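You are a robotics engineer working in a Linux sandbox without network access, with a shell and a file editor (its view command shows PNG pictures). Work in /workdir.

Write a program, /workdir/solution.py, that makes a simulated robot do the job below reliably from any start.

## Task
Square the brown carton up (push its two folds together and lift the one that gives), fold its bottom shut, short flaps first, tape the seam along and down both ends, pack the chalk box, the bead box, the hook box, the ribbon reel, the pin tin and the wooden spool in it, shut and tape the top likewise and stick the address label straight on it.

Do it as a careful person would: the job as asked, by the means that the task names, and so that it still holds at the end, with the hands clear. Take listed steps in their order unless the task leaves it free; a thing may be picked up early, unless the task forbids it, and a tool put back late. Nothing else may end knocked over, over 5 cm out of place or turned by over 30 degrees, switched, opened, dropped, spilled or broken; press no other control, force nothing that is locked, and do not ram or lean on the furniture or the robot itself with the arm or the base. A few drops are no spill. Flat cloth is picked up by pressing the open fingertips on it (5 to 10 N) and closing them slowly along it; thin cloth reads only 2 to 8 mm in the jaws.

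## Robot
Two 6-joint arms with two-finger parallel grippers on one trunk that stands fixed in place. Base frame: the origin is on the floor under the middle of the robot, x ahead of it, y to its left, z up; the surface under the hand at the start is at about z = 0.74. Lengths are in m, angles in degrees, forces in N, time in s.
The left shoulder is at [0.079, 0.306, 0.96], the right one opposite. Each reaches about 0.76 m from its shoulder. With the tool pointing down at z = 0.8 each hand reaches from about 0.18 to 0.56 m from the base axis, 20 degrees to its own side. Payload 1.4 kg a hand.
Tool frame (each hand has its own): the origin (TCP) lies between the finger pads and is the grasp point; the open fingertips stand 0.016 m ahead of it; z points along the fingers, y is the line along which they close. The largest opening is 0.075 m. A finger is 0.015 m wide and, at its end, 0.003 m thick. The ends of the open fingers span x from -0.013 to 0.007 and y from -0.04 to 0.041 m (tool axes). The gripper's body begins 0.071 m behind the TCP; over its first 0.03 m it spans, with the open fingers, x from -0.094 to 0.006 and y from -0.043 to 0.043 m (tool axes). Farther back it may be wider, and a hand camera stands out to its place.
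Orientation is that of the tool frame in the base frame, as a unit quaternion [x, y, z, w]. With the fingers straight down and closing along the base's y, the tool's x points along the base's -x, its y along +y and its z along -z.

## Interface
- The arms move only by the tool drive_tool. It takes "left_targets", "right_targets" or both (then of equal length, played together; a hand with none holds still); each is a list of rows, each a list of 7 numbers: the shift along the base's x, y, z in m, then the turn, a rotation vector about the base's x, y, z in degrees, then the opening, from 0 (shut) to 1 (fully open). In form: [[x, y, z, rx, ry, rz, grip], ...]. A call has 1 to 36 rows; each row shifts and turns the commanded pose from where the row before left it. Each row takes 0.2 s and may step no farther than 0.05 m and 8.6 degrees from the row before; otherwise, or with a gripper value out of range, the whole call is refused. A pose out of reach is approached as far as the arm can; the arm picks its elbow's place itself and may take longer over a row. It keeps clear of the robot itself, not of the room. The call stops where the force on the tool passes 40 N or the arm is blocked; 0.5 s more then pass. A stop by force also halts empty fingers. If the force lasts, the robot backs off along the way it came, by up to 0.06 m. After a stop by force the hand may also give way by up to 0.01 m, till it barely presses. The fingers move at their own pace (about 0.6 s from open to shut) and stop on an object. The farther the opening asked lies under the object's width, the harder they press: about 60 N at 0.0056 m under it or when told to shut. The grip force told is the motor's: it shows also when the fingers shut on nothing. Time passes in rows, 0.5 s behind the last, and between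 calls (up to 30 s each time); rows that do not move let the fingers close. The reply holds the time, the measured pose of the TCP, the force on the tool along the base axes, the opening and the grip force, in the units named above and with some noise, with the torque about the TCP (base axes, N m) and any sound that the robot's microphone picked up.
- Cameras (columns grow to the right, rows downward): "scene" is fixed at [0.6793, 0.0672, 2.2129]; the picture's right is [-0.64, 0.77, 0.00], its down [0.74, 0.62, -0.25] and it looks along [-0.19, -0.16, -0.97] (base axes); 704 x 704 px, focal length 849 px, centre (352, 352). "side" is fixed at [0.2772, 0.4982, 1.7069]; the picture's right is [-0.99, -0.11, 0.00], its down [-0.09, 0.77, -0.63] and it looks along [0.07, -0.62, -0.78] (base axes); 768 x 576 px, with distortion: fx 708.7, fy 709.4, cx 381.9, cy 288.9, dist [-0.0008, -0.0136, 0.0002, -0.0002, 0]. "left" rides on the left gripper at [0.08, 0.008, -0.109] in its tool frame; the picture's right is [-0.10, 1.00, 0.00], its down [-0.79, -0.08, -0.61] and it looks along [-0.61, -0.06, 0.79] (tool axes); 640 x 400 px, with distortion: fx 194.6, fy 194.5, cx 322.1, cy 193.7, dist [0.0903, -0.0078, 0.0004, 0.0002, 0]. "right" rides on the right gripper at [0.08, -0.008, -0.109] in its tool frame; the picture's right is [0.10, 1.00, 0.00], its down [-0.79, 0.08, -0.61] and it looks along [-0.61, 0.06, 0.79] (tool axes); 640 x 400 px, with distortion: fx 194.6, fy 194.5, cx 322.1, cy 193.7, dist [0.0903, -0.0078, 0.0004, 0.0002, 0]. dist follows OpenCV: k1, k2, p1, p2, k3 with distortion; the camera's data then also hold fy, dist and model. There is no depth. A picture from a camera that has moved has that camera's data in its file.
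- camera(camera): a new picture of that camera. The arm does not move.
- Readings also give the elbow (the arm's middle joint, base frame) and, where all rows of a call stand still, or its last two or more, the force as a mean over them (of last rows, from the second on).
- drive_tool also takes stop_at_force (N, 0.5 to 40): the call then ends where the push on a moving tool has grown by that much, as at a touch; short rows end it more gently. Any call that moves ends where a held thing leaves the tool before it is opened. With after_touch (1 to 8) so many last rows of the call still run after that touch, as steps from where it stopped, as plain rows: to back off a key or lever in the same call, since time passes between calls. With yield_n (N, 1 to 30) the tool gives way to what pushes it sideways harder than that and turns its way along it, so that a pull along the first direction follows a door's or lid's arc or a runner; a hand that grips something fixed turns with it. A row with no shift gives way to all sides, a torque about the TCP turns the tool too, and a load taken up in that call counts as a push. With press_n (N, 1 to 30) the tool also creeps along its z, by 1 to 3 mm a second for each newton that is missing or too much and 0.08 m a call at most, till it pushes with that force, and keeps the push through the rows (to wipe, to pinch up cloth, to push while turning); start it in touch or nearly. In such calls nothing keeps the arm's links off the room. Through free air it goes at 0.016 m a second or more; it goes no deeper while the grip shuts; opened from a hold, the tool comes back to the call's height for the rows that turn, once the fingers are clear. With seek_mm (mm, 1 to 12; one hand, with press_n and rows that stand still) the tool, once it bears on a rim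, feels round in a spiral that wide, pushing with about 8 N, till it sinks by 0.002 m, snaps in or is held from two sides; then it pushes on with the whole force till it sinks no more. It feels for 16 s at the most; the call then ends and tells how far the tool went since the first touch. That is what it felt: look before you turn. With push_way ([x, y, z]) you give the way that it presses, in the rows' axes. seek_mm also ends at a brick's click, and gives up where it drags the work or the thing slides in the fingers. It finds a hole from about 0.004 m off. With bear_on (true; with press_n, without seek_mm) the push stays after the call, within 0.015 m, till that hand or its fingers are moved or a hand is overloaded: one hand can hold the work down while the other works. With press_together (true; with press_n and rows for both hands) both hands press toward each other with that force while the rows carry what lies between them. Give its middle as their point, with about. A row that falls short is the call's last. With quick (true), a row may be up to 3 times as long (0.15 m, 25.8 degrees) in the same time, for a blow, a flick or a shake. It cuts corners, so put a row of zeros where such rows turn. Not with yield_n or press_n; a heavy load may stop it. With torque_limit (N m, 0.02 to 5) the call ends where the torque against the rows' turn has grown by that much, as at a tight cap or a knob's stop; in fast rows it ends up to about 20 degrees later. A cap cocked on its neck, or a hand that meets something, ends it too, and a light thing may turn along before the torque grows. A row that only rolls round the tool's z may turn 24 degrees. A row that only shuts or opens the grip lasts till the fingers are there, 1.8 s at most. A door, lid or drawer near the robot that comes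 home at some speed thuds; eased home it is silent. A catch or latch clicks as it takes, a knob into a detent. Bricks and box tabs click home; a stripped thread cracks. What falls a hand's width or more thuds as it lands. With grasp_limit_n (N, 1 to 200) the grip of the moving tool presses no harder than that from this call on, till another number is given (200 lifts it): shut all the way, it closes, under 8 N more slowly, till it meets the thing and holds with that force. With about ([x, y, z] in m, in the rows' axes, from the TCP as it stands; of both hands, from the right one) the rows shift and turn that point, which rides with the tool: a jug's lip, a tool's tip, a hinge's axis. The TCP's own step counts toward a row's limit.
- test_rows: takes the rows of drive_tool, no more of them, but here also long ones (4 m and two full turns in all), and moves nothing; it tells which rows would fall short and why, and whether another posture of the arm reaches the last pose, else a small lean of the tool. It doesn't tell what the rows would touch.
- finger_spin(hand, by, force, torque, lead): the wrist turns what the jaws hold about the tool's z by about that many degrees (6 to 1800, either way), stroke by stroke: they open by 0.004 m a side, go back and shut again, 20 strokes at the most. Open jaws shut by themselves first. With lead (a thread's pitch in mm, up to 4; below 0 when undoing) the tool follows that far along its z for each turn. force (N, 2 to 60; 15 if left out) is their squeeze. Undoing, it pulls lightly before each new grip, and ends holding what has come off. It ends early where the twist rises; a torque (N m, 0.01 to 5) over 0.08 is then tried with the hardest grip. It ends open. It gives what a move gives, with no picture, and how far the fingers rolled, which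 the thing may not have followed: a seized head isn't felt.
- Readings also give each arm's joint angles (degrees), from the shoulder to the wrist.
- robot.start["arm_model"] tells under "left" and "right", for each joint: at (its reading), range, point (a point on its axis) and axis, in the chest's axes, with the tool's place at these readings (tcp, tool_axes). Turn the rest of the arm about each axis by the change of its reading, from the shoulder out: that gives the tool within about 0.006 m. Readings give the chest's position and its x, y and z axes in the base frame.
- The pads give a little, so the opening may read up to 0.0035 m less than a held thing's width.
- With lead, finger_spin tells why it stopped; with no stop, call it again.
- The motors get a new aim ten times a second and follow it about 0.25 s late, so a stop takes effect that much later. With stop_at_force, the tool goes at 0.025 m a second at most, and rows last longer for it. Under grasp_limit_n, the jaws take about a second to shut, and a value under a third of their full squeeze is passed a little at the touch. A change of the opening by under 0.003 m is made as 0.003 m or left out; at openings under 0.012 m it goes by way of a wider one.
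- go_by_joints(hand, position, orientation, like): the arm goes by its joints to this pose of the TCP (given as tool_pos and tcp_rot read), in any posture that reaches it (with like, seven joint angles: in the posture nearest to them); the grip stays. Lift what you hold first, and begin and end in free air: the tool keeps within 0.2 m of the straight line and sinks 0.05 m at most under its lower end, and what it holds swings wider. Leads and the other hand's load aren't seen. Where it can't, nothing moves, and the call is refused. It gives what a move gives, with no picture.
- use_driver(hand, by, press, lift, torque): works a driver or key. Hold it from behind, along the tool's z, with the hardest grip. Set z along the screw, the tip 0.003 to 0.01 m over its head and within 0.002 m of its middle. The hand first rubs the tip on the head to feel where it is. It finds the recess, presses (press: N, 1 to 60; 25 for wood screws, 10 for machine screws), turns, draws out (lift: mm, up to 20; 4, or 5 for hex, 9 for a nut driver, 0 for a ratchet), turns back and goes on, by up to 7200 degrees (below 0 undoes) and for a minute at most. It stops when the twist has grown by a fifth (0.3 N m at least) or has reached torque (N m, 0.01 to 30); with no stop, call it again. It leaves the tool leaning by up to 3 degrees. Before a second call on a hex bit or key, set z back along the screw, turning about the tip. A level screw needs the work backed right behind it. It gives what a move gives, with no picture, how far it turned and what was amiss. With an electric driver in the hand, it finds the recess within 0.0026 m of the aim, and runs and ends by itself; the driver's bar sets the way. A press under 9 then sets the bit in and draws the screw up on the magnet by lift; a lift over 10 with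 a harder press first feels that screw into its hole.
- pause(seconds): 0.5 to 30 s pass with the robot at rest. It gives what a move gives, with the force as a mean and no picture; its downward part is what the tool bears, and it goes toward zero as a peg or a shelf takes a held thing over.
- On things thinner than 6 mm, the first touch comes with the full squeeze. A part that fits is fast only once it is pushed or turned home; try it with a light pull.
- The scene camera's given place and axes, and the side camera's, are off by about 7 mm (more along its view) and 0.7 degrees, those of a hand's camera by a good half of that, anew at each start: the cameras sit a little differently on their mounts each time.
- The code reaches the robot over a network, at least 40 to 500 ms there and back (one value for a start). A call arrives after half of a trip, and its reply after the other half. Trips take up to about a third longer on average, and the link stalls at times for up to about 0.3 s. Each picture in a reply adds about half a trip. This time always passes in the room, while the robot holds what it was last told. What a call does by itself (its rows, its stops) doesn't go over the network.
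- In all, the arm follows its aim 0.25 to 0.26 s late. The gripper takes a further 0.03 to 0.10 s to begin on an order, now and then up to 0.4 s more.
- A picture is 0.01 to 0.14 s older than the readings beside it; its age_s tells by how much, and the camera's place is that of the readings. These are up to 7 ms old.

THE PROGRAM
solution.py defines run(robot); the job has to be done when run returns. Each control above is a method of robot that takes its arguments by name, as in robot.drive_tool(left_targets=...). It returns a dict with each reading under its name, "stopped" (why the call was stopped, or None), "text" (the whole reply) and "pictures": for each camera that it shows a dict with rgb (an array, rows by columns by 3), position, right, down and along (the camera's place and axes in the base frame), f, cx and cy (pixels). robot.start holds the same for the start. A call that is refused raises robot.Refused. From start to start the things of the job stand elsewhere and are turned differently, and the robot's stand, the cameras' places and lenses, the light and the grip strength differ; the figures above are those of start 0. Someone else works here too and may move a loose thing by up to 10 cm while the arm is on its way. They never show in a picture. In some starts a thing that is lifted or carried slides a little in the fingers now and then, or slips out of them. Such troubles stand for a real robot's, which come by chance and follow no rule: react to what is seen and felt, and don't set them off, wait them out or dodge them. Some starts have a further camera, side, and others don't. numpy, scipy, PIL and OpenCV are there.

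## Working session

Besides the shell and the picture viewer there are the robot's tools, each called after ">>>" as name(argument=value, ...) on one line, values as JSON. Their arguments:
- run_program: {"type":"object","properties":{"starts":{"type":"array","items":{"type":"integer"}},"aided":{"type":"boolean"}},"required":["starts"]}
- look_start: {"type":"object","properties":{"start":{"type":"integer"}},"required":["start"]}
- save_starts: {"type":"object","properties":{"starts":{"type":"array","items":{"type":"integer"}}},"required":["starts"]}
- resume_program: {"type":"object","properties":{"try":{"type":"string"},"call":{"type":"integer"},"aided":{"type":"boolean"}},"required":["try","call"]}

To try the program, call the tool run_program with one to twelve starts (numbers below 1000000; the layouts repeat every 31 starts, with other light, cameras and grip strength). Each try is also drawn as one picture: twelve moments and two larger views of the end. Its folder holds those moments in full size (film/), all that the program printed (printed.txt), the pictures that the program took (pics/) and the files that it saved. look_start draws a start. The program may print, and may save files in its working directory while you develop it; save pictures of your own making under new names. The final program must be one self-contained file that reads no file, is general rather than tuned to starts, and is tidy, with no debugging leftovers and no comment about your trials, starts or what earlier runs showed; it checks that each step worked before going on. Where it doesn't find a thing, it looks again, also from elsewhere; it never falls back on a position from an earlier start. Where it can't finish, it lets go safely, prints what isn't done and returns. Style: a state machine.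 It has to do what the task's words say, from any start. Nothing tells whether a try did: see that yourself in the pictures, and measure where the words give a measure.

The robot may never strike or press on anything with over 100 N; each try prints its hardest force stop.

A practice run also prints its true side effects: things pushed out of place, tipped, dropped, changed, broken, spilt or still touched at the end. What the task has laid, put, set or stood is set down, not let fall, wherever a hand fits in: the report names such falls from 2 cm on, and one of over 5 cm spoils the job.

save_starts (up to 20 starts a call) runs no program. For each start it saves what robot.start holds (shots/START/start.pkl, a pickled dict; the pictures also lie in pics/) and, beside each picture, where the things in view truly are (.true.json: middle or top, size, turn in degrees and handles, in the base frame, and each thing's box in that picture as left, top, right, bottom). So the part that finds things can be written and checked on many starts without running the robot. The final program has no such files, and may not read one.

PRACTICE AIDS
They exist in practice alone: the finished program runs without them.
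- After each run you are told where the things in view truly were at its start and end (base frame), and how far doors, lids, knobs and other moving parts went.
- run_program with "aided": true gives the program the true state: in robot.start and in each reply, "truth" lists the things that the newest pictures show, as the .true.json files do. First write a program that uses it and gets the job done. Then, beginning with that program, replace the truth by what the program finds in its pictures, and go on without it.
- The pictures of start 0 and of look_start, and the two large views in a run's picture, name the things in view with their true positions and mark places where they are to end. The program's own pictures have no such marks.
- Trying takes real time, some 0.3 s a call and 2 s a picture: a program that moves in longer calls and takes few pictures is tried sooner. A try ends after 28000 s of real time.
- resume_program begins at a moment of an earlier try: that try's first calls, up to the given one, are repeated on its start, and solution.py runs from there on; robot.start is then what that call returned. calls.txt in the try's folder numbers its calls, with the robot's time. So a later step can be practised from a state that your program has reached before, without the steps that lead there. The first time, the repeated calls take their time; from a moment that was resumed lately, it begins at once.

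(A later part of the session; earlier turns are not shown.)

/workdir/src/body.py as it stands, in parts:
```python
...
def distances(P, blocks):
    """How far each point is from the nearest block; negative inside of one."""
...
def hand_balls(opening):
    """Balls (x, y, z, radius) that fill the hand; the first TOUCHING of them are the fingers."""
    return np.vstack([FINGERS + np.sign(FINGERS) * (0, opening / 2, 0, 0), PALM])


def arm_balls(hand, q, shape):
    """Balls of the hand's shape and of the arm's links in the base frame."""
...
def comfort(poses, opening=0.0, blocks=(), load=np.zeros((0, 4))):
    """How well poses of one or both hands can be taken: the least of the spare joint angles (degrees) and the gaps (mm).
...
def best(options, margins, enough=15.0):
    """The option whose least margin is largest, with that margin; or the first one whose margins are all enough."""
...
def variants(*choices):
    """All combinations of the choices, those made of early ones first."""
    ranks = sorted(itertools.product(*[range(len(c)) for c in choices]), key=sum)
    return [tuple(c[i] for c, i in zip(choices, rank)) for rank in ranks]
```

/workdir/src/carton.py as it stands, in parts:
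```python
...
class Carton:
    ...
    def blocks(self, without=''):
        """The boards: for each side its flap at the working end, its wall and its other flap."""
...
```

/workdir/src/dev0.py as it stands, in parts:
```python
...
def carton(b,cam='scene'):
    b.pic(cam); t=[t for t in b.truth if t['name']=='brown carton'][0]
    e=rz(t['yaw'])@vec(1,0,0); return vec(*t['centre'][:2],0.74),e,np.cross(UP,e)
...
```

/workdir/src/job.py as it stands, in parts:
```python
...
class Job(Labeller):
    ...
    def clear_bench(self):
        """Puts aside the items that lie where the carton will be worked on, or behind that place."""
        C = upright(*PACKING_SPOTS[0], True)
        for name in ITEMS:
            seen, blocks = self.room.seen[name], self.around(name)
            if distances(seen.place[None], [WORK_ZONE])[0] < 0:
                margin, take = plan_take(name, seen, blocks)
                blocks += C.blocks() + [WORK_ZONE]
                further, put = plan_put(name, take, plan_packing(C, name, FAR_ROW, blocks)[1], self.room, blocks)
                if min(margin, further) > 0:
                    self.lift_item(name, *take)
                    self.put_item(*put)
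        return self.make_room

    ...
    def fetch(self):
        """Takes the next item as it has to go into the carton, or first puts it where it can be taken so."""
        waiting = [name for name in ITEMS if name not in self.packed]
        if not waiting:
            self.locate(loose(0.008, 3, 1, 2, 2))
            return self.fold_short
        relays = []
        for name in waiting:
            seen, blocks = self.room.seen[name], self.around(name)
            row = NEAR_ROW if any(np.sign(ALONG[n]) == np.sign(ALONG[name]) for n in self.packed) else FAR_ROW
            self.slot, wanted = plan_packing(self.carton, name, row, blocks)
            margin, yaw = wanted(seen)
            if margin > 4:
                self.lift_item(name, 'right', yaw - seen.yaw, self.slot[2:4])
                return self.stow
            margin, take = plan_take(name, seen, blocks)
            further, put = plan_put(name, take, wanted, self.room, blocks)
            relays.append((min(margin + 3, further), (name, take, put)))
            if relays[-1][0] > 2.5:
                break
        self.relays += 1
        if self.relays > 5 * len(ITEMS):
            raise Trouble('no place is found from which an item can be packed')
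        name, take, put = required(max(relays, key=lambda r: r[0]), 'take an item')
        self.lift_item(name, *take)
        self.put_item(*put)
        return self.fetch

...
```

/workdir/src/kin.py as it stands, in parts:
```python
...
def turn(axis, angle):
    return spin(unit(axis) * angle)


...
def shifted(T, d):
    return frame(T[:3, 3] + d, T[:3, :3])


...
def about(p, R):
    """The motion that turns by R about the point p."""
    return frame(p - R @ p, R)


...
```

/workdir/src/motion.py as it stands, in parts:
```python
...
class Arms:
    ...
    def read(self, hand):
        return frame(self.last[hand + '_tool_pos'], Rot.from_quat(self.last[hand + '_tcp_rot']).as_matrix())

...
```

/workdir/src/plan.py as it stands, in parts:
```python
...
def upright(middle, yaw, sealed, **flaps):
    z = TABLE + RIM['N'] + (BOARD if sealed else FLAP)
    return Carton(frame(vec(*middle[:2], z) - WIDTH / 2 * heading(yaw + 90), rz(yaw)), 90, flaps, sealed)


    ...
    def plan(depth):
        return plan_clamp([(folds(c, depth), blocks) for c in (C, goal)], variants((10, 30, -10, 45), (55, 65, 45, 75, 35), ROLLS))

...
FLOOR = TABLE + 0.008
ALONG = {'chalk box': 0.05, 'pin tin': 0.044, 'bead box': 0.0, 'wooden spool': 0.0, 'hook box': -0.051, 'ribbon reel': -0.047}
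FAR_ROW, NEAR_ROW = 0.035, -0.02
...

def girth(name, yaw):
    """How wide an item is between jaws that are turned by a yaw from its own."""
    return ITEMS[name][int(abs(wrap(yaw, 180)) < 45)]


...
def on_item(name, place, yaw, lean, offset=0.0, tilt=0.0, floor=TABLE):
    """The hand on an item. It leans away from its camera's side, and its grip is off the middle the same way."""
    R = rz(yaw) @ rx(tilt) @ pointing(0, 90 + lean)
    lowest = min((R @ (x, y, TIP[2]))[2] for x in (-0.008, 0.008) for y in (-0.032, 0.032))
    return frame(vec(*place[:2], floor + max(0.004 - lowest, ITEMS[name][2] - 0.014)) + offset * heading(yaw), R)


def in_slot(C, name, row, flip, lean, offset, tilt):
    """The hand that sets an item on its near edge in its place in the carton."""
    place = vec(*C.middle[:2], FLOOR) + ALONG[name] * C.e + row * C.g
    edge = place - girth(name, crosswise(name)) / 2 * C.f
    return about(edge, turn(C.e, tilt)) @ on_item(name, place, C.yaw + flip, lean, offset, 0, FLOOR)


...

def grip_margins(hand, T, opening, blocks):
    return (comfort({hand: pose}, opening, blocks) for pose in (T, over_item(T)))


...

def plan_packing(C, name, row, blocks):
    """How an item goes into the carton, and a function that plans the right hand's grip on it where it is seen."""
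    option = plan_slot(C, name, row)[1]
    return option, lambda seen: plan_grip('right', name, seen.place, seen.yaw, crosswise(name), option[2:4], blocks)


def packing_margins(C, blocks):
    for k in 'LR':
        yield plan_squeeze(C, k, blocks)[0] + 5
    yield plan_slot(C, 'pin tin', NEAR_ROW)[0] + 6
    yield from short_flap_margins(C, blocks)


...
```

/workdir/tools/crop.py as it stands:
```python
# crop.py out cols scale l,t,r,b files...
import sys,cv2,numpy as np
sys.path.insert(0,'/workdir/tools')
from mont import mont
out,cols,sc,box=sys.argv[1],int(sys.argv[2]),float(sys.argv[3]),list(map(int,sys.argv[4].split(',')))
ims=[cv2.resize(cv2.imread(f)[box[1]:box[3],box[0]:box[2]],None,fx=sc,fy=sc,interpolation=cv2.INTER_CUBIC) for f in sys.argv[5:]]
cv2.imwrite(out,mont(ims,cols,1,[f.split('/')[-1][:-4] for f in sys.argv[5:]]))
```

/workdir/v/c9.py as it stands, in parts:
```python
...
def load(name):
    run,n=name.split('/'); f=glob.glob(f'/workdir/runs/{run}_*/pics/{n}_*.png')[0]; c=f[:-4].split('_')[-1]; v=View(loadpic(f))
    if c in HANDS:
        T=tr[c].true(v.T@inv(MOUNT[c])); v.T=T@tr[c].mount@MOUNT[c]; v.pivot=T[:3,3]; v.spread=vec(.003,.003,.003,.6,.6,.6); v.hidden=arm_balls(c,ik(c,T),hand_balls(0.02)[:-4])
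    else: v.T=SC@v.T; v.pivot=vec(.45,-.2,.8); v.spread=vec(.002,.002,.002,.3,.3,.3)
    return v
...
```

```bash
cd /workdir; grep -E "roll|rips|hold" runs/081_start16/printed.txt | cut -c1-200
```

```text
    hold [-0.0016 -0.0029 -0.008 ] [-7.   7.8 24.5]
    roll [ 0.1275 -0.06   88.      0.      0.    ] [ 0.1248 -0.0047 -0.0615] 89 []
    roll [ 0.1275 -0.06   88.     -6.5     0.    ] [ 0.131  -0.0066 -0.0614] 88 []
    roll [ 0.1275 -0.048  88.     -6.5    -1.    ] [ 0.1315 -0.0066 -0.0489] 88 []
    roll [ 0.1275 -0.036  88.     -6.5    -1.    ] [ 0.1316 -0.0067 -0.0363] 88 ['rip']
    roll [ 0.1275 -0.024  88.     -6.5    -1.    ] [ 0.1318 -0.0068 -0.0231] 88 ['rip']
    roll [ 0.1275 -0.008  88.     -6.5    -1.    ] [ 0.132  -0.007  -0.0087] 88 ['rip']
    roll [ 0.102  0.016 88.    -1.     0.   ] [0.0968 0.0004 0.0215] 89 ['rip']
    roll [ 0.102  0.014 88.    -1.     6.5  ] [0.0969 0.0049 0.0222] 89 []
    roll [ 0.05   0.014 88.    -1.     6.5  ] [0.0608 0.0079 0.0221] 86 ['rip']
    hold [-0.005  -0.0023  0.0008] [-0.9  2.2 19.9]
    roll [ 0.     0.014 78.    -1.     6.5  ] [0.0078 0.0077 0.0214] 77 ['rip', 'rip', 'rip']
    roll [-0.04   0.014 60.    -1.     6.5  ] [-0.0372  0.0048  0.0194] 60 ['rip', 'rip']
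    roll [-0.075  0.014 52.    -1.     6.5  ] [-0.0724  0.0021  0.0177] 52 ['rip']
    roll [-0.104  0.014 46.    -1.     6.5  ] [-0.1027 -0.0011  0.0166] 46 ['rip']
    roll [-0.1315 -0.012  38.      0.      1.    ] [-0.1369 -0.0014 -0.0177] 40 []
    roll [-0.1275 -0.012  38.      6.5     1.    ] [-0.1338 -0.0009 -0.0193] 40 ['rip']
    roll [-0.1275 -0.024  38.      6.5     1.    ] [-0.1342 -0.0004 -0.03  ] 40 []
    roll [-0.1275 -0.036  38.      6.5     1.    ] [-0.1341 -0.0001 -0.0416] 40 ['rip']
    roll [-0.1275 -0.048  38.      6.5     1.    ] [-0.1344 -0.0004 -0.0548] 40 []
    roll [-0.1275 -0.058  38.      6.5     1.    ] [-0.1342 -0.0016 -0.0648] 40 []
    roll [-0.1275 -0.056  46.      2.      1.    ] [-0.1292 -0.0052 -0.0596] 47 []
    roll [-0.1275 -0.056  50.      2.      1.    ] [-0.1299 -0.0028 -0.0584] 51 ['snap']
    roll [-0.16  0.05 65.    0.    0.  ] [-0.1595 -0.002   0.0509] 65 []
    roll [-0.02  0.08 70.    0.    0.  ] [-0.0209 -0.0047  0.0796] 71 []
```

```bash
cd /workdir; awk '$1>=573 && $1<=616' runs/091_start16/log.txt | cut -c1-200; ls runs/091_start16/pics | sed -n 1,200p | tr '\n' ' ' | cut -c1-1500; cat tools/lc.sh
```

```text
573 t1095 go:37<squeeze:224 R9 [0.4162, -0.3285, 0.9086] F[-0.8, 0.3, 0.0] w0.0600 
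577 t1099 squeeze:226<crease_short:106 R11 [0.4156, -0.3285, 0.8241] F[0.1, 0.5, 3.3] w0.0600 
578 t1100 squeeze:228<crease_short:106 R2 [0.4158, -0.3299, 0.8236] F[-0.2, 0.3, 1.0] w0.0439 
579 t1102 squeeze:228<crease_short:106 R2 [0.4163, -0.3328, 0.8232] F[-1.3, 2.6, 2.2] w0.0343 
580 t1103 squeeze:228<crease_short:106 R2 [0.4182, -0.3386, 0.8238] F[-0.5, 0.7, 1.9] w0.0211 
581 t1104 squeeze:228<crease_short:106 R2 [0.4192, -0.341, 0.8238] F[-2.6, -0.4, 0.4] w0.0192 
583 t1106 squeeze:230<crease_short:106 R2 [0.4161, -0.3302, 0.8361] F[1.5, -0.7, 1.3] w0.0595 
584 t1108 squeeze:231<crease_short:106 R7 [0.4179, -0.3295, 0.9039] F[-0.4, -0.5, 0.0] w0.0595 
585 t1113 park:30<go:36 L19 [0.3101, 0.4246, 1.0813] F[-1.1, -0.4, -2.0] w0.0000 
586 t1116 go:37<squeeze:224 R11 [0.3657, -0.1526, 0.9081] F[0.7, 0.5, -0.1] w0.0595 
590 t1120 squeeze:226<crease_short:106 R11 [0.3458, -0.1208, 0.8348] F[-2.9, 7.2, 23.9] w0.0607 
591 t1122 squeeze:228<crease_short:106 R2 [0.343, -0.1135, 0.8343] F[-3.4, 8.5, 22.5] w0.0470 
592 t1123 squeeze:228<crease_short:106 R2 [0.3428, -0.1134, 0.8316] F[-2.3, 5.0, 20.1] w0.0353 
593 t1124 squeeze:228<crease_short:106 R2 [0.3438, -0.1146, 0.8293] F[-2.0, 6.2, 18.2] w0.0235 
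594 t1125 squeeze:228<crease_short:106 R2 [0.3445, -0.1251, 0.825] F[-3.1, 1.6, 7.1] w0.0122 
596 t1126 squeeze:230<crease_short:106 R2 [0.3572, -0.1466, 0.8378] F[0.6, 1.9, 6.5] w0.0600 
597 t1129 squeeze:231<crease_short:106 R7 [0.3616, -0.1504, 0.9057] F[0.2, -0.1, -0.8] w0.0600 
598 t1132 locate:154<crease_short:108 L14 [0.3573, 0.0142, 1.0251] F[-1.5, 1.0, -0.5] w0.0000 
599 t1138 locate:154<crease_short:108 R23 [0.3101, -0.3025, 1.0152] F[0.9, 0.2, 0.6] w0.0600 
603 t1144 go:37<squeeze:224 R19 [0.3977, -0.2014, 0.9057] F[0.2, 0.4, 1.1] w0.0600 
607 t1149 squeeze:226<crease_short:106 R11 [0.4003, -0.2048, 0.824] F[0.1, 0.1, 2.8] w0.0600 
608 t1150 squeeze:228<crease_short:106 R2 [0.399, -0.2035, 0.8225] F[-2.5, -0.1, 1.5] w0.0463 
609 t1152 squeeze:228<crease_short:106 R2 [0.396, -0.2004, 0.8226] F[-1.9, -1.3, 0.6] w0.0314 
610 t1153 squeeze:228<crease_short:106 R2 [0.3951, -0.1982, 0.8232] F[0.2, -1.9, 1.1] w0.0242 
611 t1154 squeeze:228<crease_short:106 R2 [0.3942, -0.1976, 0.8237] F[2.6, -0.8, 2.2] w0.0235 
613 t1156 squeeze:230<crease_short:106 R2 [0.4004, -0.2054, 0.8362] F[-2.2, -1.5, -0.2] w0.0602 
614 t1158 squeeze:231<crease_short:106 R7 [0.3997, -0.2058, 0.9038] F[-0.4, 0.0, 0.3] w0.0602 
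615 t1161 locate:154<crease_short:108 L13 [0.3634, -0.056, 0.9453] F[0.4, 0.4, 2.2] w0.0000 
616 t1165 locate:154<crease_short:108 R15 [0.3679, -0.3128, 1.0152] F[-0.3, 0.0, 0.6] w0.0602 
529_right.json 529_right.png 531_scene.json 531_scene.png 539_scene.json 539_scene.png 540_left.json 540_left.png 541_right.json 541_right.png 544_right.json 544_right.png 548_left.json 548_left.png 564_right.json 564_right.png 572_scene.json 572_scene.png 573_left.json 573_left.png 574_right.json 574_right.png 577_right.json 577_right.png 582_scene.json 582_scene.png 583_left.json 583_left.png 584_right.json 584_right.png 586_scene.json 586_scene.png 587_left.json 587_left.png 588_right.json 588_right.png 594_scene.json 594_scene.png 599_scene.json 599_scene.png 600_left.json 600_left.png 601_right.json 601_right.png 604_scene.json 604_scene.png 605_left.json 605_left.png 606_right.json 606_right.png 612_scene.json 612_scene.png 618_scene.json 618_scene.png 619_left.json 619_left.png 620_right.json 620_right.png 623_scene.json 623_scene.png 624_left.json 624_left.png 625_right.json 625_right.png 630_scene.json 630_scene.png 631_left.json 631_left.png 632_right.json 632_right.png 634_scene.json 634_scene.png 635_left.json 635_left.png 636_right.json 636_right.png 642_right.json 642_right.png 647_scene.json 647_scene.png 648_left.json 648_left.png 649_right.json 649_right.png 655_right.json 655_right.png 660_scene.json 660_scene.png 661_left.json 661_left.png 662_right.json 662_right.png 664_scene.json 664_scene.png 665_left.json 665_left.png 666_right.json 666_right.png 672_right.json 672_right.png 677_scene.json 677_scene.png 678_left.json 678_left.png 679_right.json 679_rig
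#!/bin/bash
# cropped montage of the last run's pictures: lc.sh cols scale box [grep pattern] [tail n]
cd /workdir; o=${O:-v/a.png}; rm -f $o; d=${D:-$(ls -d runs/* | sort -V | tail -1)}; echo $d
python3 tools/crop.py $o $1 $2 $3 $(ls $d/pics/*.png | sort -V | grep -v /000_ | grep -E "${4:-.}" | tail -${5:-100})
```

```bash
cd /workdir; ls runs/091_start16 runs/091_start16/film | head -60; cat v/p6.py; cat v/rooms.py; cat src/vision.py | sed -n 1,265p
```

```text
runs/091_start16:
calls.txt
film
film.png
finds.pkl
fits.pkl
log.txt
pics
printed.txt
solution.py
state_467.pkl
state_478.pkl
state_487.pkl
state_501.pkl
state_509.pkl
state_519.pkl
state_524.pkl
state_572.pkl
state_619.pkl
state_656.pkl
state_663.pkl
state_692.pkl
state_721.pkl
state_749.pkl
state_777.pkl

runs/091_start16/film:
00_530s.png
01_738s.png
02_900s.png
03_1028s.png
04_1091s.png
05_1167s.png
06_1203s.png
07_1311s.png
08_1398s.png
09_1503s.png
10_1513s.png
11_1582s.png
from rooms import *
from plan import *
P=pickle.load(open('p3.pkl','rb'))
def relay(R,n,want,B,B2):
    S=R.seen[n]; m,take=plan_take(n,S,B); m2,(spot,T)=plan_put(n,take,want,R,B2); R.seen[n]=spot
    print('%s %s%d,%d%s'%(n[:2],take[0][0],m,m2,' !!(%.2f %.2f)%s'%(*S.place[:2],take[1:]) if m<5 else ''),end='|')
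def cleared(s):
    R=room(s); C=upright(*PACKING_SPOTS[0],True)
    for n in ITEMS:
        if distances(R.seen[n].place[None],[WORK_ZONE])[0]<0:
            B=R.blocks(n)+flat(s).blocks(); B2=B+C.blocks()+[WORK_ZONE]; relay(R,n,plan_packing(C,n,FAR_ROW,B2)[1],B,B2)
    return R
if __name__=='__main__':
  for s in map(int,sys.argv[1:]) if sys.argv[1:] else range(31):
    t=time.time(); R=cleared(s); G=P[s][3]; R.seen['tape gun']=Sighting(1,G[:3,3]+0.028*UP,azimuth(G[:3,0]))
    m,C=best_place(PACKING_SPOTS,True,packing_margins,R,R.blocks()); C=C.but(skew=92.6)
    print('#%2d %d (%.2f %.2f %d)'%(s,m,*C.middle[:2],C.yaw),end=' ')
    for n in ITEMS:
        B=R.blocks(n)+C.blocks(); o,want=plan_packing(C,n,FAR_ROW,B)
        for k in range(3):
            if want(R.seen[n])[0]>6: break
            relay(R,n,want,B,B)
        del R.seen[n]
    print(' %.0fs'%(time.time()-t))
import sys,pickle,time; sys.path.insert(0,'/workdir/src'); sys.path.insert(0,'/workdir/v')
from room import *
from lay import things
from c1 import flat
np.set_printoptions(precision=3,suppress=True,linewidth=200)
OUT=pickle.load(open('/workdir/v/d5.pkl','rb'))
def room(s):
    R=Room(); T=things(s)
    for n,S in OUT[s].items():
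        t=T.get('address label' if n=='label' else n)
        if t and n!='rod block': R.seen[n]=Sighting(1,vec(*t['centre'][:2],t['foot_top_z'][1]),t['yaw'])
        elif S.score>{'tape gun':0.8,'rod block':0.45,'sheet':0.5}.get(n,9): R.seen[n]=S
    R.anchor()
    if 'tape gun' not in R.seen: G=R.bench@R.LANDMARKS['tape gun']; R.seen['tape gun']=Sighting(1,G[:3,3]+0.057*UP,azimuth(G[:3,0]))
    return R
if __name__=='__main__':
    for s in range(31): R=room(s); print(s,R.bench[:2,3],round(azimuth(R.bench[:3,0])),len(R.seen),end=' | ')
    T=frame((0.4,-0.2,0.9),pointing(10,60)); B=R.blocks(); t=time.time()
    for i in range(1000): comfort({'right':T},0,B)
    print(time.time()-t,len(B),pointing(20,50,30)-axes(heading(20,50),heading(110))@rz(30))
from carton import *


# ---------------------------------------------------------------- pictures

def ramp(x, low, high):
    return np.clip((x - low) / (high - low), 0.0, 1.0)


class View:
    """A picture, its camera's lens and pose, and its colours with the cast taken out."""

    def __init__(self, picture):
        R = axes(picture['along'], picture['down'])
        self.T = frame(picture['position'], R)
        self.focal = vec(picture['f'], picture.get('fy', picture['f']))
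        self.centre = vec(picture['cx'], picture['cy']) - 0.5
        self.dist = np.array(picture.get('dist', np.zeros(5)), float)
        self.size = vec(*picture['rgb'].shape[1::-1])
        self.log = np.log(cv2.GaussianBlur(picture['rgb'].astype(np.float32), (0, 0), 0.7) + 8)
        r, g, b = cv2.split(self.log)
        self.light, warm, green = (r + g + b) / 3, r - b, g - (r + b) / 2
        plain = (self.light > np.median(self.light) - 0.2) & (np.abs(warm - 0.12) < 0.33) & (np.abs(green) < 0.12)
        if plain.sum() < 500:
            self.warm, self.green, self.level = warm - 0.1, green, 5.0
        else:
            self.warm, self.green = warm - np.percentile(warm[plain], 30), green - np.median(green[plain])
            self.level = float(np.median(self.light[plain]))
        self.light = self.light - self.level
        self.hidden = np.zeros((0, 4))
        self.spread = np.full(6, 1e-6)
        self.pivot = self.T[:3, 3]

    def pixels(self, P, T=None):
        d = apply(inv(self.T if T is None else T), P)
        z = np.maximum(d[..., 2], 1e-3)
        x, y = d[..., 0] / z, d[..., 1] / z
        k1, k2, p1, p2, k3 = self.dist
        r2 = np.minimum(x * x + y * y, 5.0)
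        f = 1 + r2 * (k1 + r2 * (k2 + r2 * k3))
        uv = np.stack([x * f + 2 * p1 * x * y + p2 * (r2 + 2 * x * x), y * f + p1 * (r2 + 2 * y * y) + 2 * p2 * x * y], -1)
        return uv * self.focal + self.centre

    def rays(self, uv):
        xy = cv2.undistortPoints(((np.asarray(uv, float) - self.centre) / self.focal).reshape(-1, 1, 2), np.eye(3), self.dist)
        d = np.column_stack([xy[:, 0], np.ones(len(xy))]) @ self.T[:3, :3].T
        return d / np.linalg.norm(d, axis=1, keepdims=True)

    def shows(self, P, border=2):
        """Which of the points lie in the picture and not behind the robot."""
        uv = self.pixels(P)
        ok = ((uv > border) & (uv < self.size - 1 - border)).all(axis=-1)
        d, c = P - self.T[:3, 3], self.hidden[:, :3] - self.T[:3, 3]
        far = np.linalg.norm(d, axis=1, keepdims=True)
        along = d / far @ c.T
        behind = ((c * c).sum(axis=1) - along ** 2 < self.hidden[:, 3] ** 2) & (along > 0) & (along < far)
        return ok & ~behind.any(axis=1)

    @staticmethod
    def read(image, uv):
        uv = np.asarray(uv, np.float32)
        return cv2.remap(image, uv[..., 0], uv[..., 1], cv2.INTER_LINEAR, borderMode=cv2.BORDER_REPLICATE)

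    def brown(self):
        return (ramp(self.warm, 0.2, 0.42) * ramp(self.green, -0.12, -0.05)).astype(np.float32)

    def black(self):
        return (ramp(-self.light, 0.55, 0.85) * ramp(-self.warm, -0.45, -0.3)).astype(np.float32)


# ---------------------------------------------------------------- fitting a shape to the edges in pictures

def first_hits(origin, rays, blocks):
    """For each ray: how far the nearest block is, the normal of the face met and whether that is a board's rim."""
    R = np.array([b.T[:3, :3] for b in blocks])
    half = np.array([b.half for b in blocks])
    o = np.array([(origin - b.T[:3, 3]) @ b.T[:3, :3] for b in blocks])[:, None]
    d = rays @ R
    d = np.where(np.abs(d) < 1e-9, 1e-9, d)
    near, far = (-np.sign(d) * half[:, None] - o) / d, (np.sign(d) * half[:, None] - o) / d
    enter = near.max(axis=2)
    enter = np.where((enter < far.min(axis=2)) & (enter > 0), enter, 9.0)
    which, each = enter.argmin(axis=0), np.arange(len(rays))
    axis = near[which, each].argmax(axis=1)
    return enter[which, each], R[which, :, axis], (half[which, axis] > 0.005) & (half[which].min(axis=1) < 0.005)


FREE, STEP, RIM_EDGE, CREASE = range(4)


class Outline:
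    """Points on those edges of some blocks that a view should show, and the picture across each of them."""

    def __init__(self, view, blocks, step):
        eye, rows = view.T[:3, 3], []
        for i, block in enumerate(blocks):
            o = (eye - block.T[:3, 3]) @ block.T[:3, :3]
            for a in np.flatnonzero(block.half > 0.005):
                b, c = sorted({0, 1, 2} - {a}, key=lambda k: -block.half[k])
                for sb, sc in ((1, 1), (1, -1), (-1, 1), (-1, -1)):
                    faces = int(sb * o[b] > block.half[b]) + int(sc * o[c] > block.half[c])
                    if not faces:
                        continue
                    p, out = np.zeros((40, 3)), np.zeros(3)
                    p[:, a], p[:, b], p[:, c] = np.linspace(-0.92, 0.92, 40), sb, sc
                    out[b], out[c] = sb, sc if faces == 1 else -sc
                    p *= block.half
                    uv = view.pixels(apply(block.T, p))
                    walked = np.cumsum(np.linalg.norm(np.diff(uv, axis=0, prepend=uv[:1]), axis=1)) / step + 0.5
                    p = p[np.diff(np.floor(walked), prepend=0) > 0]
                    tail = [*block.T[:3, a], *(block.T[:3, :3] @ out), i, len(rows), faces]
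                    rows.append(np.column_stack([p, apply(block.T, p), np.tile(tail, (len(p), 1))]))
        rows = np.vstack(rows)
        rows = rows[view.shows(rows[:, 3:6], 4)]
        P, along, out = rows[:, 3:6], rows[:, 6:9], rows[:, 9:12]
        far = np.linalg.norm(P - eye, axis=1)
        ray = (P - eye) / far[:, None]
        aside = np.cross(ray, along)
        aside *= (np.sign((aside * out).sum(axis=1)) / (np.linalg.norm(aside, axis=1) + 1e-9))[:, None]
        pixel, wide = 1 / view.focal[0], np.maximum(0.008 / far, 2.5 / view.focal[0])[:, None]
        (_, face, _), (_, _, broad_rim), (inner, _, on_rim), (next_to, _, to_rim), (outer, _, _), (farther, next_face, _) = (
            first_hits(eye, ray + s * aside, blocks) for s in (-wide, -pixel, -0.1 * pixel, 0.1 * pixel, 1.8 * pixel, wide))
        drop = np.abs(((eye + farther[:, None] * (ray + wide * aside) - P) * face).sum(axis=1))
        in_line = np.abs((face * next_face).sum(axis=1)) > 0.9
        joined = (np.abs(next_to - far) < 0.002) & ~to_rim & ~on_rim
        beside, _, rim_beside = first_hits(eye, ray + pixel * aside, blocks)
        hinged = np.sum([distances(P, [block]) < 0.0045 for block in blocks], axis=0) > 1
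        kind = np.select([(rows[:, 14] == 1) & (outer > 8), in_line & joined & (farther < 8),
                          (rows[:, 14] == 2) & rim_beside & (beside < 8) & ~hinged, (farther < 8) & (~in_line | (drop > 0.02))],
                         [FREE, CREASE, RIM_EDGE, STEP], -1)
        grounded = P[:, 2] < TABLE + 0.002
        keep = (inner > far - 0.002) & (outer > far - 0.012) & (kind >= 0) & ~(broad_rim & (P[:, 2] < TABLE + 0.008))
        self.local, self.block, self.kind = rows[keep, :3], rows[keep, 12].astype(int), kind[keep]
        self.edge = rows[keep, 13].astype(int)
        self.uv = view.pixels(P[keep])
        tangent = view.pixels(P[keep] + 0.001 * along[keep]) - self.uv
        normal = tangent[:, ::-1] * (1, -1) / (np.linalg.norm(tangent, axis=1, keepdims=True) + 1e-9)
        self.normal = normal * np.sign(((view.pixels(P[keep] + 0.001 * aside[keep]) - self.uv) * normal).sum(axis=1))[:, None]
        self.slack = 0.5 + np.where((kind == STEP) | grounded, 0.002, 0.0006)[keep] * view.focal[0] / far[keep]

    def offsets(self, view, blocks, T):
        """How far each point moves outward in the picture with other blocks or another camera pose."""
        frames = np.array([b.T for b in blocks])[self.block]
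        P = np.einsum('nij,nj->ni', frames[:, :3, :3], self.local) + frames[:, :3, 3]
        return ((view.pixels(P, T) - self.uv) * self.normal).sum(axis=1)

    def scores(self, view, own, black, reach):
        """For each point and each offset up to the reach: how much the picture there looks like its edge."""
        uv = self.uv[:, None] + np.arange(-reach - 4, reach + 5)[None, :, None] * self.normal[:, None]
        beside = 1.5 * (self.normal[:, ::-1] * (1, -1))[:, None]
        log = sum(view.read(view.log, uv + s * beside) for s in (-1, 0, 1)) / 3 - view.level
        colour, light, like, dark = np.exp(log / 2), log.mean(axis=2), view.read(own, uv), view.read(black, uv)

        def at(profile, k):
            return profile[:, 4 + k:profile.shape[1] - 4 + k]

        change = [np.linalg.norm(at(colour, k + 1) - at(colour, k - 1), axis=2) for k in (-1, 0, 1)]
        sharp = (change[1] / (np.max(change, axis=0) + 1e-6)) ** 4 * ramp(change[1], 0.015, 0.09)
        dip = [at(light, k - 3) + at(light, k + 3) - 2 * at(light, k) for k in (-1, 0, 1)]
        lowest = ramp(dip[1] / (np.abs(dip).max(axis=0) + 1e-6), 0, 1) ** 4
        valley = lowest * ramp(np.minimum(at(light, -3), at(light, 3)) - at(light, 0), 0.015, 0.07)
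        outside, robot = np.minimum(at(like, 3), at(like, 4)), np.minimum(at(dark, 2), at(dark, 4))
        fits = np.choose(self.kind[:, None], [
            sharp * (1 - 0.85 * outside) * (1 - 0.8 * robot), 0.5 * sharp * (1 - 0.5 * robot),
            0.7 * sharp * ramp(at(light, -2) - at(light, 1), 0.05, 0.3), 0.7 * valley * at(like, 3)])
        return fits * np.maximum(at(like, -2), at(like, -4))


def edge_lines(score, place, most=4):
    """The best straight lines through the scores of one edge: (gain, offset at each point, weights)."""
    n, reach = len(score), score.shape[1] // 2
    wide = np.maximum(score, 0.85 * cv2.dilate(score.astype(np.float32), np.ones((1, 3))))
    slopes = np.arange(-min(reach, 3 * n), min(reach, 3 * n) + 1)
    columns = np.rint(slopes[:, None] * place).astype(int)[:, :, None] + np.arange(2 * reach + 1) + reach
    sums = np.pad(wide, ((0, 0), (reach, reach)))[np.arange(n)[None, :, None], columns].sum(axis=1).astype(np.float32)
    peaks = np.argwhere((sums >= cv2.dilate(sums, np.ones((7, 5)))) & (sums > max(1.2, 0.2 * n)))
    lines = []
    for i, j in sorted(peaks, key=lambda p: -sums[p[0], p[1]])[:most]:
        near = np.clip(columns[i, :, j, None] - reach + np.arange(-2, 3), 0, 2 * reach)
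        weight = score[np.arange(n)[:, None], near] * (0.2, 0.9, 1, 0.9, 0.2) + 1e-6
        lines.append((sums[i, j] - 0.15 * n, (near * weight).sum(axis=1) / weight.sum(axis=1) - reach, weight.max(axis=1)))
    return lines


def agreeing(edges, start):
    """Picks for each edge the line, if any, that agrees best with the other edges and the guess.

    All is in units of the guess's spread. Gives the change and its covariance."""
    score, x, P = np.zeros(1), start[None], np.eye(len(start))[None]
    for J, place, slack, lines in sorted(edges, key=lambda e: -e[3][0][0]):
        options = [(score, x, P)]
        for gain, offset, weight in lines:
            lever = place - np.average(place, weights=weight)
            fit = np.array([weight / weight.sum(), weight * lever / math.sqrt(weight.sum() * (weight * lever ** 2).sum())])
            fit *= math.sqrt(min(weight.sum(), 16) / 8) / slack
            H, z = fit @ J, fit @ offset
            PH = P @ H.T
            S = np.linalg.inv(H @ PH + np.eye(2))
            miss = z - x @ H.T
            cost = np.einsum('ni,nij,nj->n', miss, S, miss) - 0.3 * np.log(np.linalg.det(S))
            options.append((score + 1.5 * gain - cost / 2, x + np.einsum('nij,nj->ni', PH @ S, miss), P - PH @ S @ PH.transpose(0, 2, 1)))
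        score, x, P = (np.concatenate(part) for part in zip(*options))
        best = np.argsort(-score)[:40]
        score, x, P = score[best], x[best], P[best]
    return x[0], P[0]


class Fit:
    """A shape and the poses of some cameras, each moved within its spread till the edges match the pictures.

    shape, moves (of the cameras), spread (what is left of the shape's), support (the share of
    its free outline that was found) and found (how many points of the outline were) are the result."""

    def __init__(self, shape, spread, views, colour=View.brown):
        self.guess, self.views, self.n = shape, views, len(spread)
        self.scale = np.concatenate([spread] + [v.spread for v in views])
        self.maps = [(colour(v), v.black()) for v in views]
        x = np.zeros(len(self.scale))
        for share in (2.5, 1.2, 0.4, 0.0):
            edges = self.edges(x, share)
            change, P = agreeing(edges, -x)
            x = x + change
        self.edges(x, 0.0)
        self.shape, self.moves = self.unpack(x)
        self.spread = (np.sqrt(np.abs(np.diag(P))) * self.scale)[:self.n]
        self.strain, self.x, self.P = float(x @ x), x, P

    def unpack(self, x):
        x = x * self.scale
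        parts = x[self.n:].reshape(-1, 6)
        return self.guess.nudged(x[:self.n]), [shifted(about(v.pivot, spin(d[3:])), d[:3]) for v, d in zip(self.views, parts)]

    def edges(self, x, share):
        """For each edge in each view: how its points move with x, and the lines that it may lie on."""
        shape, moves = self.unpack(x)
        blocks = shape.blocks()
        steps = []
        for i, step in enumerate(0.01 * np.eye(len(x))):
            other_shape, other_moves = self.unpack(x + step)
            steps.append((other_shape.blocks() if i < self.n else blocks, other_moves))
        edges, seen, self.found = [], [0.0], 0.0
        for k, given in enumerate(self.views):
            view = copy.copy(given)
            view.T = moves[k] @ given.T
            view.hidden = np.column_stack([apply(moves[k], given.hidden[:, :3]), given.hidden[:, 3]])
            outline = Outline(view, blocks, 5.0)
            if len(outline.uv) < 3:
                continue
            J = np.column_stack([outline.offsets(view, b, m[k] @ given.T) for b, m in steps]) * 100
            reach = np.clip(share * np.linalg.norm(J, axis=1) + 2 * outline.slack + 1, 3, 50).astype(int)
            scores = outline.scores(view, *self.maps[k], reach.max())
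            close = np.abs(np.arange(-reach.max(), reach.max() + 1)) <= 1.5 * outline.slack[:, None] + 0.5
            seen += list((scores * close).max(axis=1)[outline.kind == FREE])
            self.found += (scores * close).max(axis=1).sum()
            for edge in np.unique(outline.edge):
                i = np.flatnonzero(outline.edge == edge)
                if len(i) < 3:
                    continue
                place = np.linalg.norm(outline.uv[i] - outline.uv[i[0]], axis=1)
                place, r = 2 * place / place.max() - 1, reach[i].max()
                lines = edge_lines(scores[i, reach.max() - r:reach.max() + r + 1], place)
                if lines:
                    edges.append((J[i], place, outline.slack[i].mean(), lines))
        self.support = float(np.mean(seen))
        return edges
```

```bash
cd /workdir; cat > v/q1.py <<'E'
import sys,pickle; sys.path.insert(0,'/workdir/src')
from job import *
np.set_printoptions(precision=4,suppress=True)
f=open(sys.argv[1]+'/fits.pkl','rb')
while True:
    try: n,shape,spread,vs,C,moves,t=pickle.load(f)
    except EOFError: break
    if n!=int(sys.argv[2]): continue
    c=t['C']; print(c, C.middle)
    for k in ITEMS:
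        if k in t: print(k,(vec(*t[k]['centre'])-C.middle)@C.T[:3,:3],t[k].get('foot_top_z'),t[k]['yaw'],t[k].get('tilt'))
    for k in t:
        if k.startswith('C '): print(k,t[k])
E
python3 v/q1.py runs/091_start16 524;  python3 v/q1.py runs/091_start16 541
```

```text
{'name': 'brown carton', 'centre': [0.502, -0.197, 0.792], 'size': [0.22, 0.101, 0.004], 'yaw': -72.0, 'tilt': 90, 'foot_top_z': [0.742, 0.843]} [ 0.4304 -0.2229  0.7945]
chalk box [ 0.0498  0.0372 -0.0355] [0.747, 0.771] -78.0 0
bead box [-0.      0.0489 -0.0335] [0.743, 0.778] 17.0 0
hook box [-0.0568  0.0418 -0.0375] [0.747, 0.767] -65.0 0
ribbon reel [-0.051  -0.0188 -0.0335] [0.747, 0.775] -55.0 0
pin tin [ 0.0493 -0.0235 -0.0345] [0.747, 0.773] 22.0 0
wooden spool [ 0.0041 -0.0206 -0.0305] [0.744, 0.785] -82.0 0
C inside {'name': 'brown carton inside', 'top': [0.429, -0.22, 0.748], 'size': [0.208, 0.138], 'yaw': -72.0}
C left top flap {'name': 'brown carton left top flap', 'centre': [0.396, -0.117, 0.877], 'handles': [[0.396, -0.117, 0.907]], 'moves': 'turns', 'axis': [0.94, 0.34, 0.0], 'pivot': [0.396, -0.117, 0.839], 'now': 0.0, 'shut_open': [90.0, 0.0]}
C back top flap {'name': 'brown carton back top flap', 'centre': [0.358, -0.249, 0.881], 'handles': [[0.358, -0.249, 0.911]], 'moves': 'turns', 'axis': [-0.3, 0.95, 0.0], 'pivot': [0.358, -0.249, 0.843], 'now': 0.3, 'shut_open': [90.0, 0.0]}
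C left wall {'name': 'brown carton left wall', 'centre': [0.396, -0.117, 0.792], 'moves': 'turns', 'axis': [0.0, 0.0, -1.0], 'pivot': [0.326, -0.144, 0.792], 'now': 87.4, 'shut_open': [90.0, 0.0]}
C right top flap {'name': 'brown carton right top flap', 'centre': [0.464, -0.331, 0.877], 'handles': [[0.464, -0.332, 0.907]], 'moves': 'turns', 'axis': [-0.94, -0.34, 0.0], 'pivot': [0.464, -0.33, 0.839], 'now': -1.5, 'shut_open': [90.0, 0.0]}
C back wall {'name': 'brown carton back wall', 'centre': [0.358, -0.249, 0.792], 'moves': 'turns', 'axis': [0.0, 0.0, -1.0], 'pivot': [0.393, -0.354, 0.792], 'now': 92.6, 'shut_open': [90.0, 0.0]}
C front top flap {'name': 'brown carton front top flap', 'centre': [0.503, -0.197, 0.881], 'handles': [[0.504, -0.197, 0.911]], 'moves': 'turns', 'axis': [0.3, -0.95, 0.0], 'pivot': [0.502, -0.197, 0.843], 'now': -1.4, 'shut_open': [90.0, 0.0]}
C left bottom flap {'name': 'brown carton left bottom flap', 'centre': [0.409, -0.153, 0.746], 'handles': [[0.397, -0.189, 0.746]], 'moves': 'turns', 'axis': [-0.94, -0.34, 0.0], 'pivot': [0.396, -0.117, 0.746], 'now': 89.9, 'shut_open': [90.0, 0.0]}
{'name': 'brown carton', 'centre': [0.503, -0.196, 0.792], 'size': [0.22, 0.101, 0.004], 'yaw': -71.0, 'tilt': 90, 'foot_top_z': [0.742, 0.843]} [ 0.4313 -0.2228  0.7945]
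chalk box [ 0.0509  0.0374 -0.0355] [0.747, 0.771] -77.0 0
bead box [ 0.      0.0493 -0.0335] [0.743, 0.778] 18.0 0
hook box [-0.0563  0.042  -0.0375] [0.747, 0.767] -64.0 0
ribbon reel [-0.0503 -0.0181 -0.0335] [0.747, 0.775] -54.0 0
pin tin [ 0.0496 -0.0224 -0.0345] [0.747, 0.773] 23.0 0
wooden spool [ 0.0047 -0.0209 -0.0305] [0.744, 0.785] -81.0 0
C inside {'name': 'brown carton inside', 'top': [0.43, -0.221, 0.748], 'size': [0.208, 0.138], 'yaw': -71.0}
C left top flap {'name': 'brown carton left top flap', 'centre': [0.396, -0.118, 0.877], 'handles': [[0.396, -0.118, 0.907]], 'moves': 'turns', 'axis': [0.93, 0.36, 0.0], 'pivot': [0.396, -0.118, 0.839], 'now': 0.0, 'shut_open': [90.0, 0.0]}
C back top flap {'name': 'brown carton back top flap', 'centre': [0.36, -0.251, 0.881], 'handles': [[0.36, -0.251, 0.911]], 'moves': 'turns', 'axis': [-0.32, 0.95, 0.0], 'pivot': [0.36, -0.251, 0.843], 'now': 0.3, 'shut_open': [90.0, 0.0]}
C left wall {'name': 'brown carton left wall', 'centre': [0.396, -0.118, 0.792], 'moves': 'turns', 'axis': [0.0, 0.0, -1.0], 'pivot': [0.326, -0.146, 0.792], 'now': 87.4, 'shut_open': [90.0, 0.0]}
C right top flap {'name': 'brown carton right top flap', 'centre': [0.462, -0.317, 0.875], 'handles': [[0.458, -0.307, 0.903]], 'moves': 'turns', 'axis': [-0.93, -0.36, 0.0], 'pivot': [0.467, -0.33, 0.839], 'now': 21.2, 'shut_open': [90.0, 0.0]}
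C back wall {'name': 'brown carton back wall', 'centre': [0.36, -0.251, 0.792], 'moves': 'turns', 'axis': [0.0, 0.0, -1.0], 'pivot': [0.396, -0.355, 0.792], 'now': 92.6, 'shut_open': [90.0, 0.0]}
C front top flap {'name': 'brown carton front top flap', 'centre': [0.504, -0.196, 0.881], 'handles': [[0.505, -0.196, 0.911]], 'moves': 'turns', 'axis': [0.32, -0.95, 0.0], 'pivot': [0.503, -0.196, 0.843], 'now': -1.4, 'shut_open': [90.0, 0.0]}
C left bottom flap {'name': 'brown carton left bottom flap', 'centre': [0.409, -0.153, 0.746], 'handles': [[0.398, -0.19, 0.745]], 'moves': 'turns', 'axis': [-0.93, -0.36, 0.0], 'pivot': [0.396, -0.118, 0.746], 'now': 89.9, 'shut_open': [90.0, 0.0]}
```

```bash
cd /workdir; python3 - <<'E'
import re
p='src/plan.py'; s=open(p).read()
old=s[s.index("ALONG = {"):s.index("def girth")]
new='''SLOTS = {'chalk box': (0.047, 0.035), 'bead box': (-0.004, 0.035), 'hook box': (-0.055, 0.035),
         'ribbon reel': (-0.04, -0.02), 'pin tin': (0.045, -0.02), 'wooden spool': (0.002, -0.034)}


def column(name):
    """Whether an item goes into the left end of the carton (-1), its middle (0) or its right end (1)."""
    return round(SLOTS[name][0] / 0.05)


def crosswise(name):
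    """How the jaws are turned against an item that is packed."""
    return 0 if column(name) else 90


'''
s=s.replace(old,new)
old=s[s.index("def in_slot"):s.index("def grip_margins")]
new='''def in_slot(C, name, flip, lean, offset, tilt):
    """The hand that sets an item on its near edge in its place in the carton."""
    place = vec(*C.middle[:2], FLOOR) + SLOTS[name] @ np.array([C.e, C.g])
    edge = place - girth(name, crosswise(name)) / 2 * C.f
    return about(edge, turn(C.e, tilt)) @ on_item(name, place, C.yaw + flip, lean, offset, 0, FLOOR)


def plan_slot(C, name):
    walls, opening, boxy = C.blocks(), girth(name, crosswise(name)) + 0.008, STENCILS[name].period and column(name)

    def margins(option):
        T = in_slot(C, name, *option)
        yield comfort({'right': T}, opening, walls) + 5
        yield comfort({'right': shifted(T, 0.19 * UP)}, opening, walls)

    flips = [180 * (column(name) > 0)] if column(name) else [0, 180]
    return best(variants(flips, range(0, 34, 2), (0, 0.005, 0.01) if boxy else [0], range(0, 30, 3)), margins)


'''
s=s.replace(old,new)
s=s.replace("def plan_packing(C, name, row, blocks):","def plan_packing(C, name, blocks):").replace("plan_slot(C, name, row)[1]","plan_slot(C, name)[1]").replace("option[2:4], blocks)","option[1:3], blocks)").replace("plan_slot(C, 'pin tin', NEAR_ROW)","plan_slot(C, 'pin tin')")
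open(p,'w').write(s)
p='src/job.py'; s=open(p).read()
s=s.replace("plan_packing(C, name, FAR_ROW, blocks)","plan_packing(C, name, blocks)")
s=s.replace("            row = NEAR_ROW if any(np.sign(ALONG[n]) == np.sign(ALONG[name]) for n in self.packed) else FAR_ROW\n","").replace("plan_packing(self.carton, name, row, blocks)","plan_packing(self.carton, name, blocks)").replace("self.slot[2:4]","self.slot[1:3]")
open(p,'w').write(s)
E
sed -i 's/,FAR_ROW//' v/p6.py
cat > v/q2.py <<'E'
import sys; sys.path.insert(0,'/workdir/src')
from plan import *
for sp in (((0.44,-0.22),-72),((0.43,-0.223),-72),((0.45,-0.21),-68),((0.43,-0.23),-76)):
    C=upright(*sp,True).but(skew=92.6)
    print([ (n[:2],round(m),o) for n in ITEMS for m,o in [plan_slot(C,n)]])
E
python3 v/q2.py
```

```text
[('ch', 12, (180, 20, 0.01, 21)), ('be', 9, (0, 8, 0, 21)), ('ho', 4, (0, 26, 0, 21)), ('ri', 1, (0, 20, 0, 3)), ('pi', 6, (180, 26, 0, 3)), ('wo', 0, (180, 10, 0, 0))]
[('ch', 12, (180, 20, 0.01, 21)), ('be', 9, (180, 2, 0, 18)), ('ho', 4, (0, 26, 0, 21)), ('ri', 1, (0, 18, 0, 0)), ('pi', 6, (180, 26, 0, 3)), ('wo', 0, (0, 2, 0, 0))]
[('ch', 12, (180, 20, 0.01, 21)), ('be', 9, (180, 2, 0, 18)), ('ho', 3, (0, 26, 0, 27)), ('ri', 1, (0, 18, 0, 0)), ('pi', 6, (180, 26, 0, 3)), ('wo', 0, (180, 8, 0, 0))]
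[('ch', 10, (180, 20, 0.01, 21)), ('be', 10, (0, 8, 0, 18)), ('ho', 4, (0, 26, 0, 21)), ('ri', 4, (0, 20, 0, 0)), ('pi', 6, (180, 24, 0, 3)), ('wo', 0, (0, 6, 0, 0))]
```

```bash
cd /workdir; python3 - <<'E'
p='src/plan.py'; s=open(p).read()
s=s.replace('''    """The hand that sets an item on its near edge in its place in the carton."""''','''    """The hand that sets an item on its near or far edge in its place in the carton."""''')
s=s.replace("edge = place - girth(name, crosswise(name)) / 2 * C.f","edge = place - math.copysign(girth(name, crosswise(name)) / 2, tilt) * C.f")
s=s.replace("if boxy else [0], range(0, 30, 3)), margins)","if boxy else [0], tilts), margins)")
s=s.replace("    flips = [180 * (column(name) > 0)] if column(name) else [0, 180]\n","    flips = [180 * (column(name) > 0)] if column(name) else [0, 180]\n    tilts = range(6, 30, 3) if SLOTS[name][1] > 0 else range(6, -16, -3)\n")
open(p,'w').write(s)
E
python3 v/q2.py
```

```text
[('ch', 12, (180, 20, 0.01, 21)), ('be', 9, (0, 8, 0, 21)), ('ho', 4, (0, 26, 0, 21)), ('ri', 1, (0, 20, 0, 3)), ('pi', 6, (180, 26, 0, 3)), ('wo', 5, (0, 2, 0, -3))]
[('ch', 12, (180, 20, 0.01, 21)), ('be', 9, (180, 2, 0, 18)), ('ho', 4, (0, 26, 0, 21)), ('ri', 1, (0, 18, 0, 0)), ('pi', 6, (180, 26, 0, 3)), ('wo', 5, (0, 2, 0, -3))]
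[('ch', 12, (180, 20, 0.01, 21)), ('be', 9, (180, 2, 0, 18)), ('ho', 3, (0, 26, 0, 27)), ('ri', 1, (0, 18, 0, 0)), ('pi', 6, (180, 26, 0, 3)), ('wo', 5, (0, 2, 0, -3))]
[('ch', 10, (180, 20, 0.01, 21)), ('be', 10, (0, 8, 0, 18)), ('ho', 4, (0, 26, 0, 21)), ('ri', 4, (0, 20, 0, 0)), ('pi', 6, (180, 24, 0, 3)), ('wo', 5, (0, 2, 0, -3))]
```

```bash
cd /workdir; cat > v/q3.py <<'E'
import sys; sys.path.insert(0,'/workdir/src')
from plan import *
np.set_printoptions(precision=1,suppress=True,linewidth=200)
C=upright((0.43,-0.223),-72,True).but(skew=92.6)
for n in ITEMS:
    m,o=plan_slot(C,n); T=in_slot(C,n,*o); op=girth(n,crosswise(n))+0.008
    q=ik('right',T); b=arm_balls('right',q,hand_balls(op)); g=1000*(distances(b[:,:3],C.blocks())-b[:,3])
    i=np.argsort(g)[:4]
    print(n,round(m),o,q,ik('right',shifted(T,0.19*UP)),[(int(k),round(g[k])) for k in i], round(comfort({'right': shifted(T, 0.19 * UP)}, op, C.blocks())))
E
python3 v/q3.py
```

```text
chalk box 12 (180, 20, 0.01, 21) [ 22.1  35.  120.7   4.8 -21.4 -85.9] [ 22.1  13.  102.   45.4 -21.4 -85.9] [(0, 5), (29, 7), (31, 8), (30, 10)] 32
bead box 9 (180, 2, 0, 18) [ 20.9  31.3 119.2  11.6  -2.9 -87.3] [ 20.9  12.9  96.6  52.6  -2.9 -87.3] [(29, 4), (16, 4), (23, 4), (22, 6)] 31
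hook box 4 (0, 26, 0, 21) [  3.2  39.8 114.3  12.5  30.4  74. ] [ 3.2 18.3 97.3 51.  30.4 74. ] [(29, -1), (31, 0), (1, 5), (3, 13)] 37
ribbon reel 1 (0, 18, 0, 0) [  3.5  40.2 107.1  37.4  17.4  74.8] [ 3.5 22.8 86.7 75.1 17.4 74.8] [(29, -4), (31, 1), (13, 1), (11, 1)] 13
pin tin 6 (180, 26, 0, 3) [ 22.7  38.4 114.8  26.1 -26.2 -84.7] [ 22.7  17.6  96.7  64.9 -26.2 -84.7] [(10, 0), (12, 1), (31, 2), (19, 4)] 23
wooden spool 5 (0, 2, 0, -3) [  3.5  35.5 107.9  40.1   1.2  75.5] [ 3.5 21.2 83.  79.2  1.2 75.5] [(13, 0), (11, 0), (29, 0), (22, 1)] 9
```

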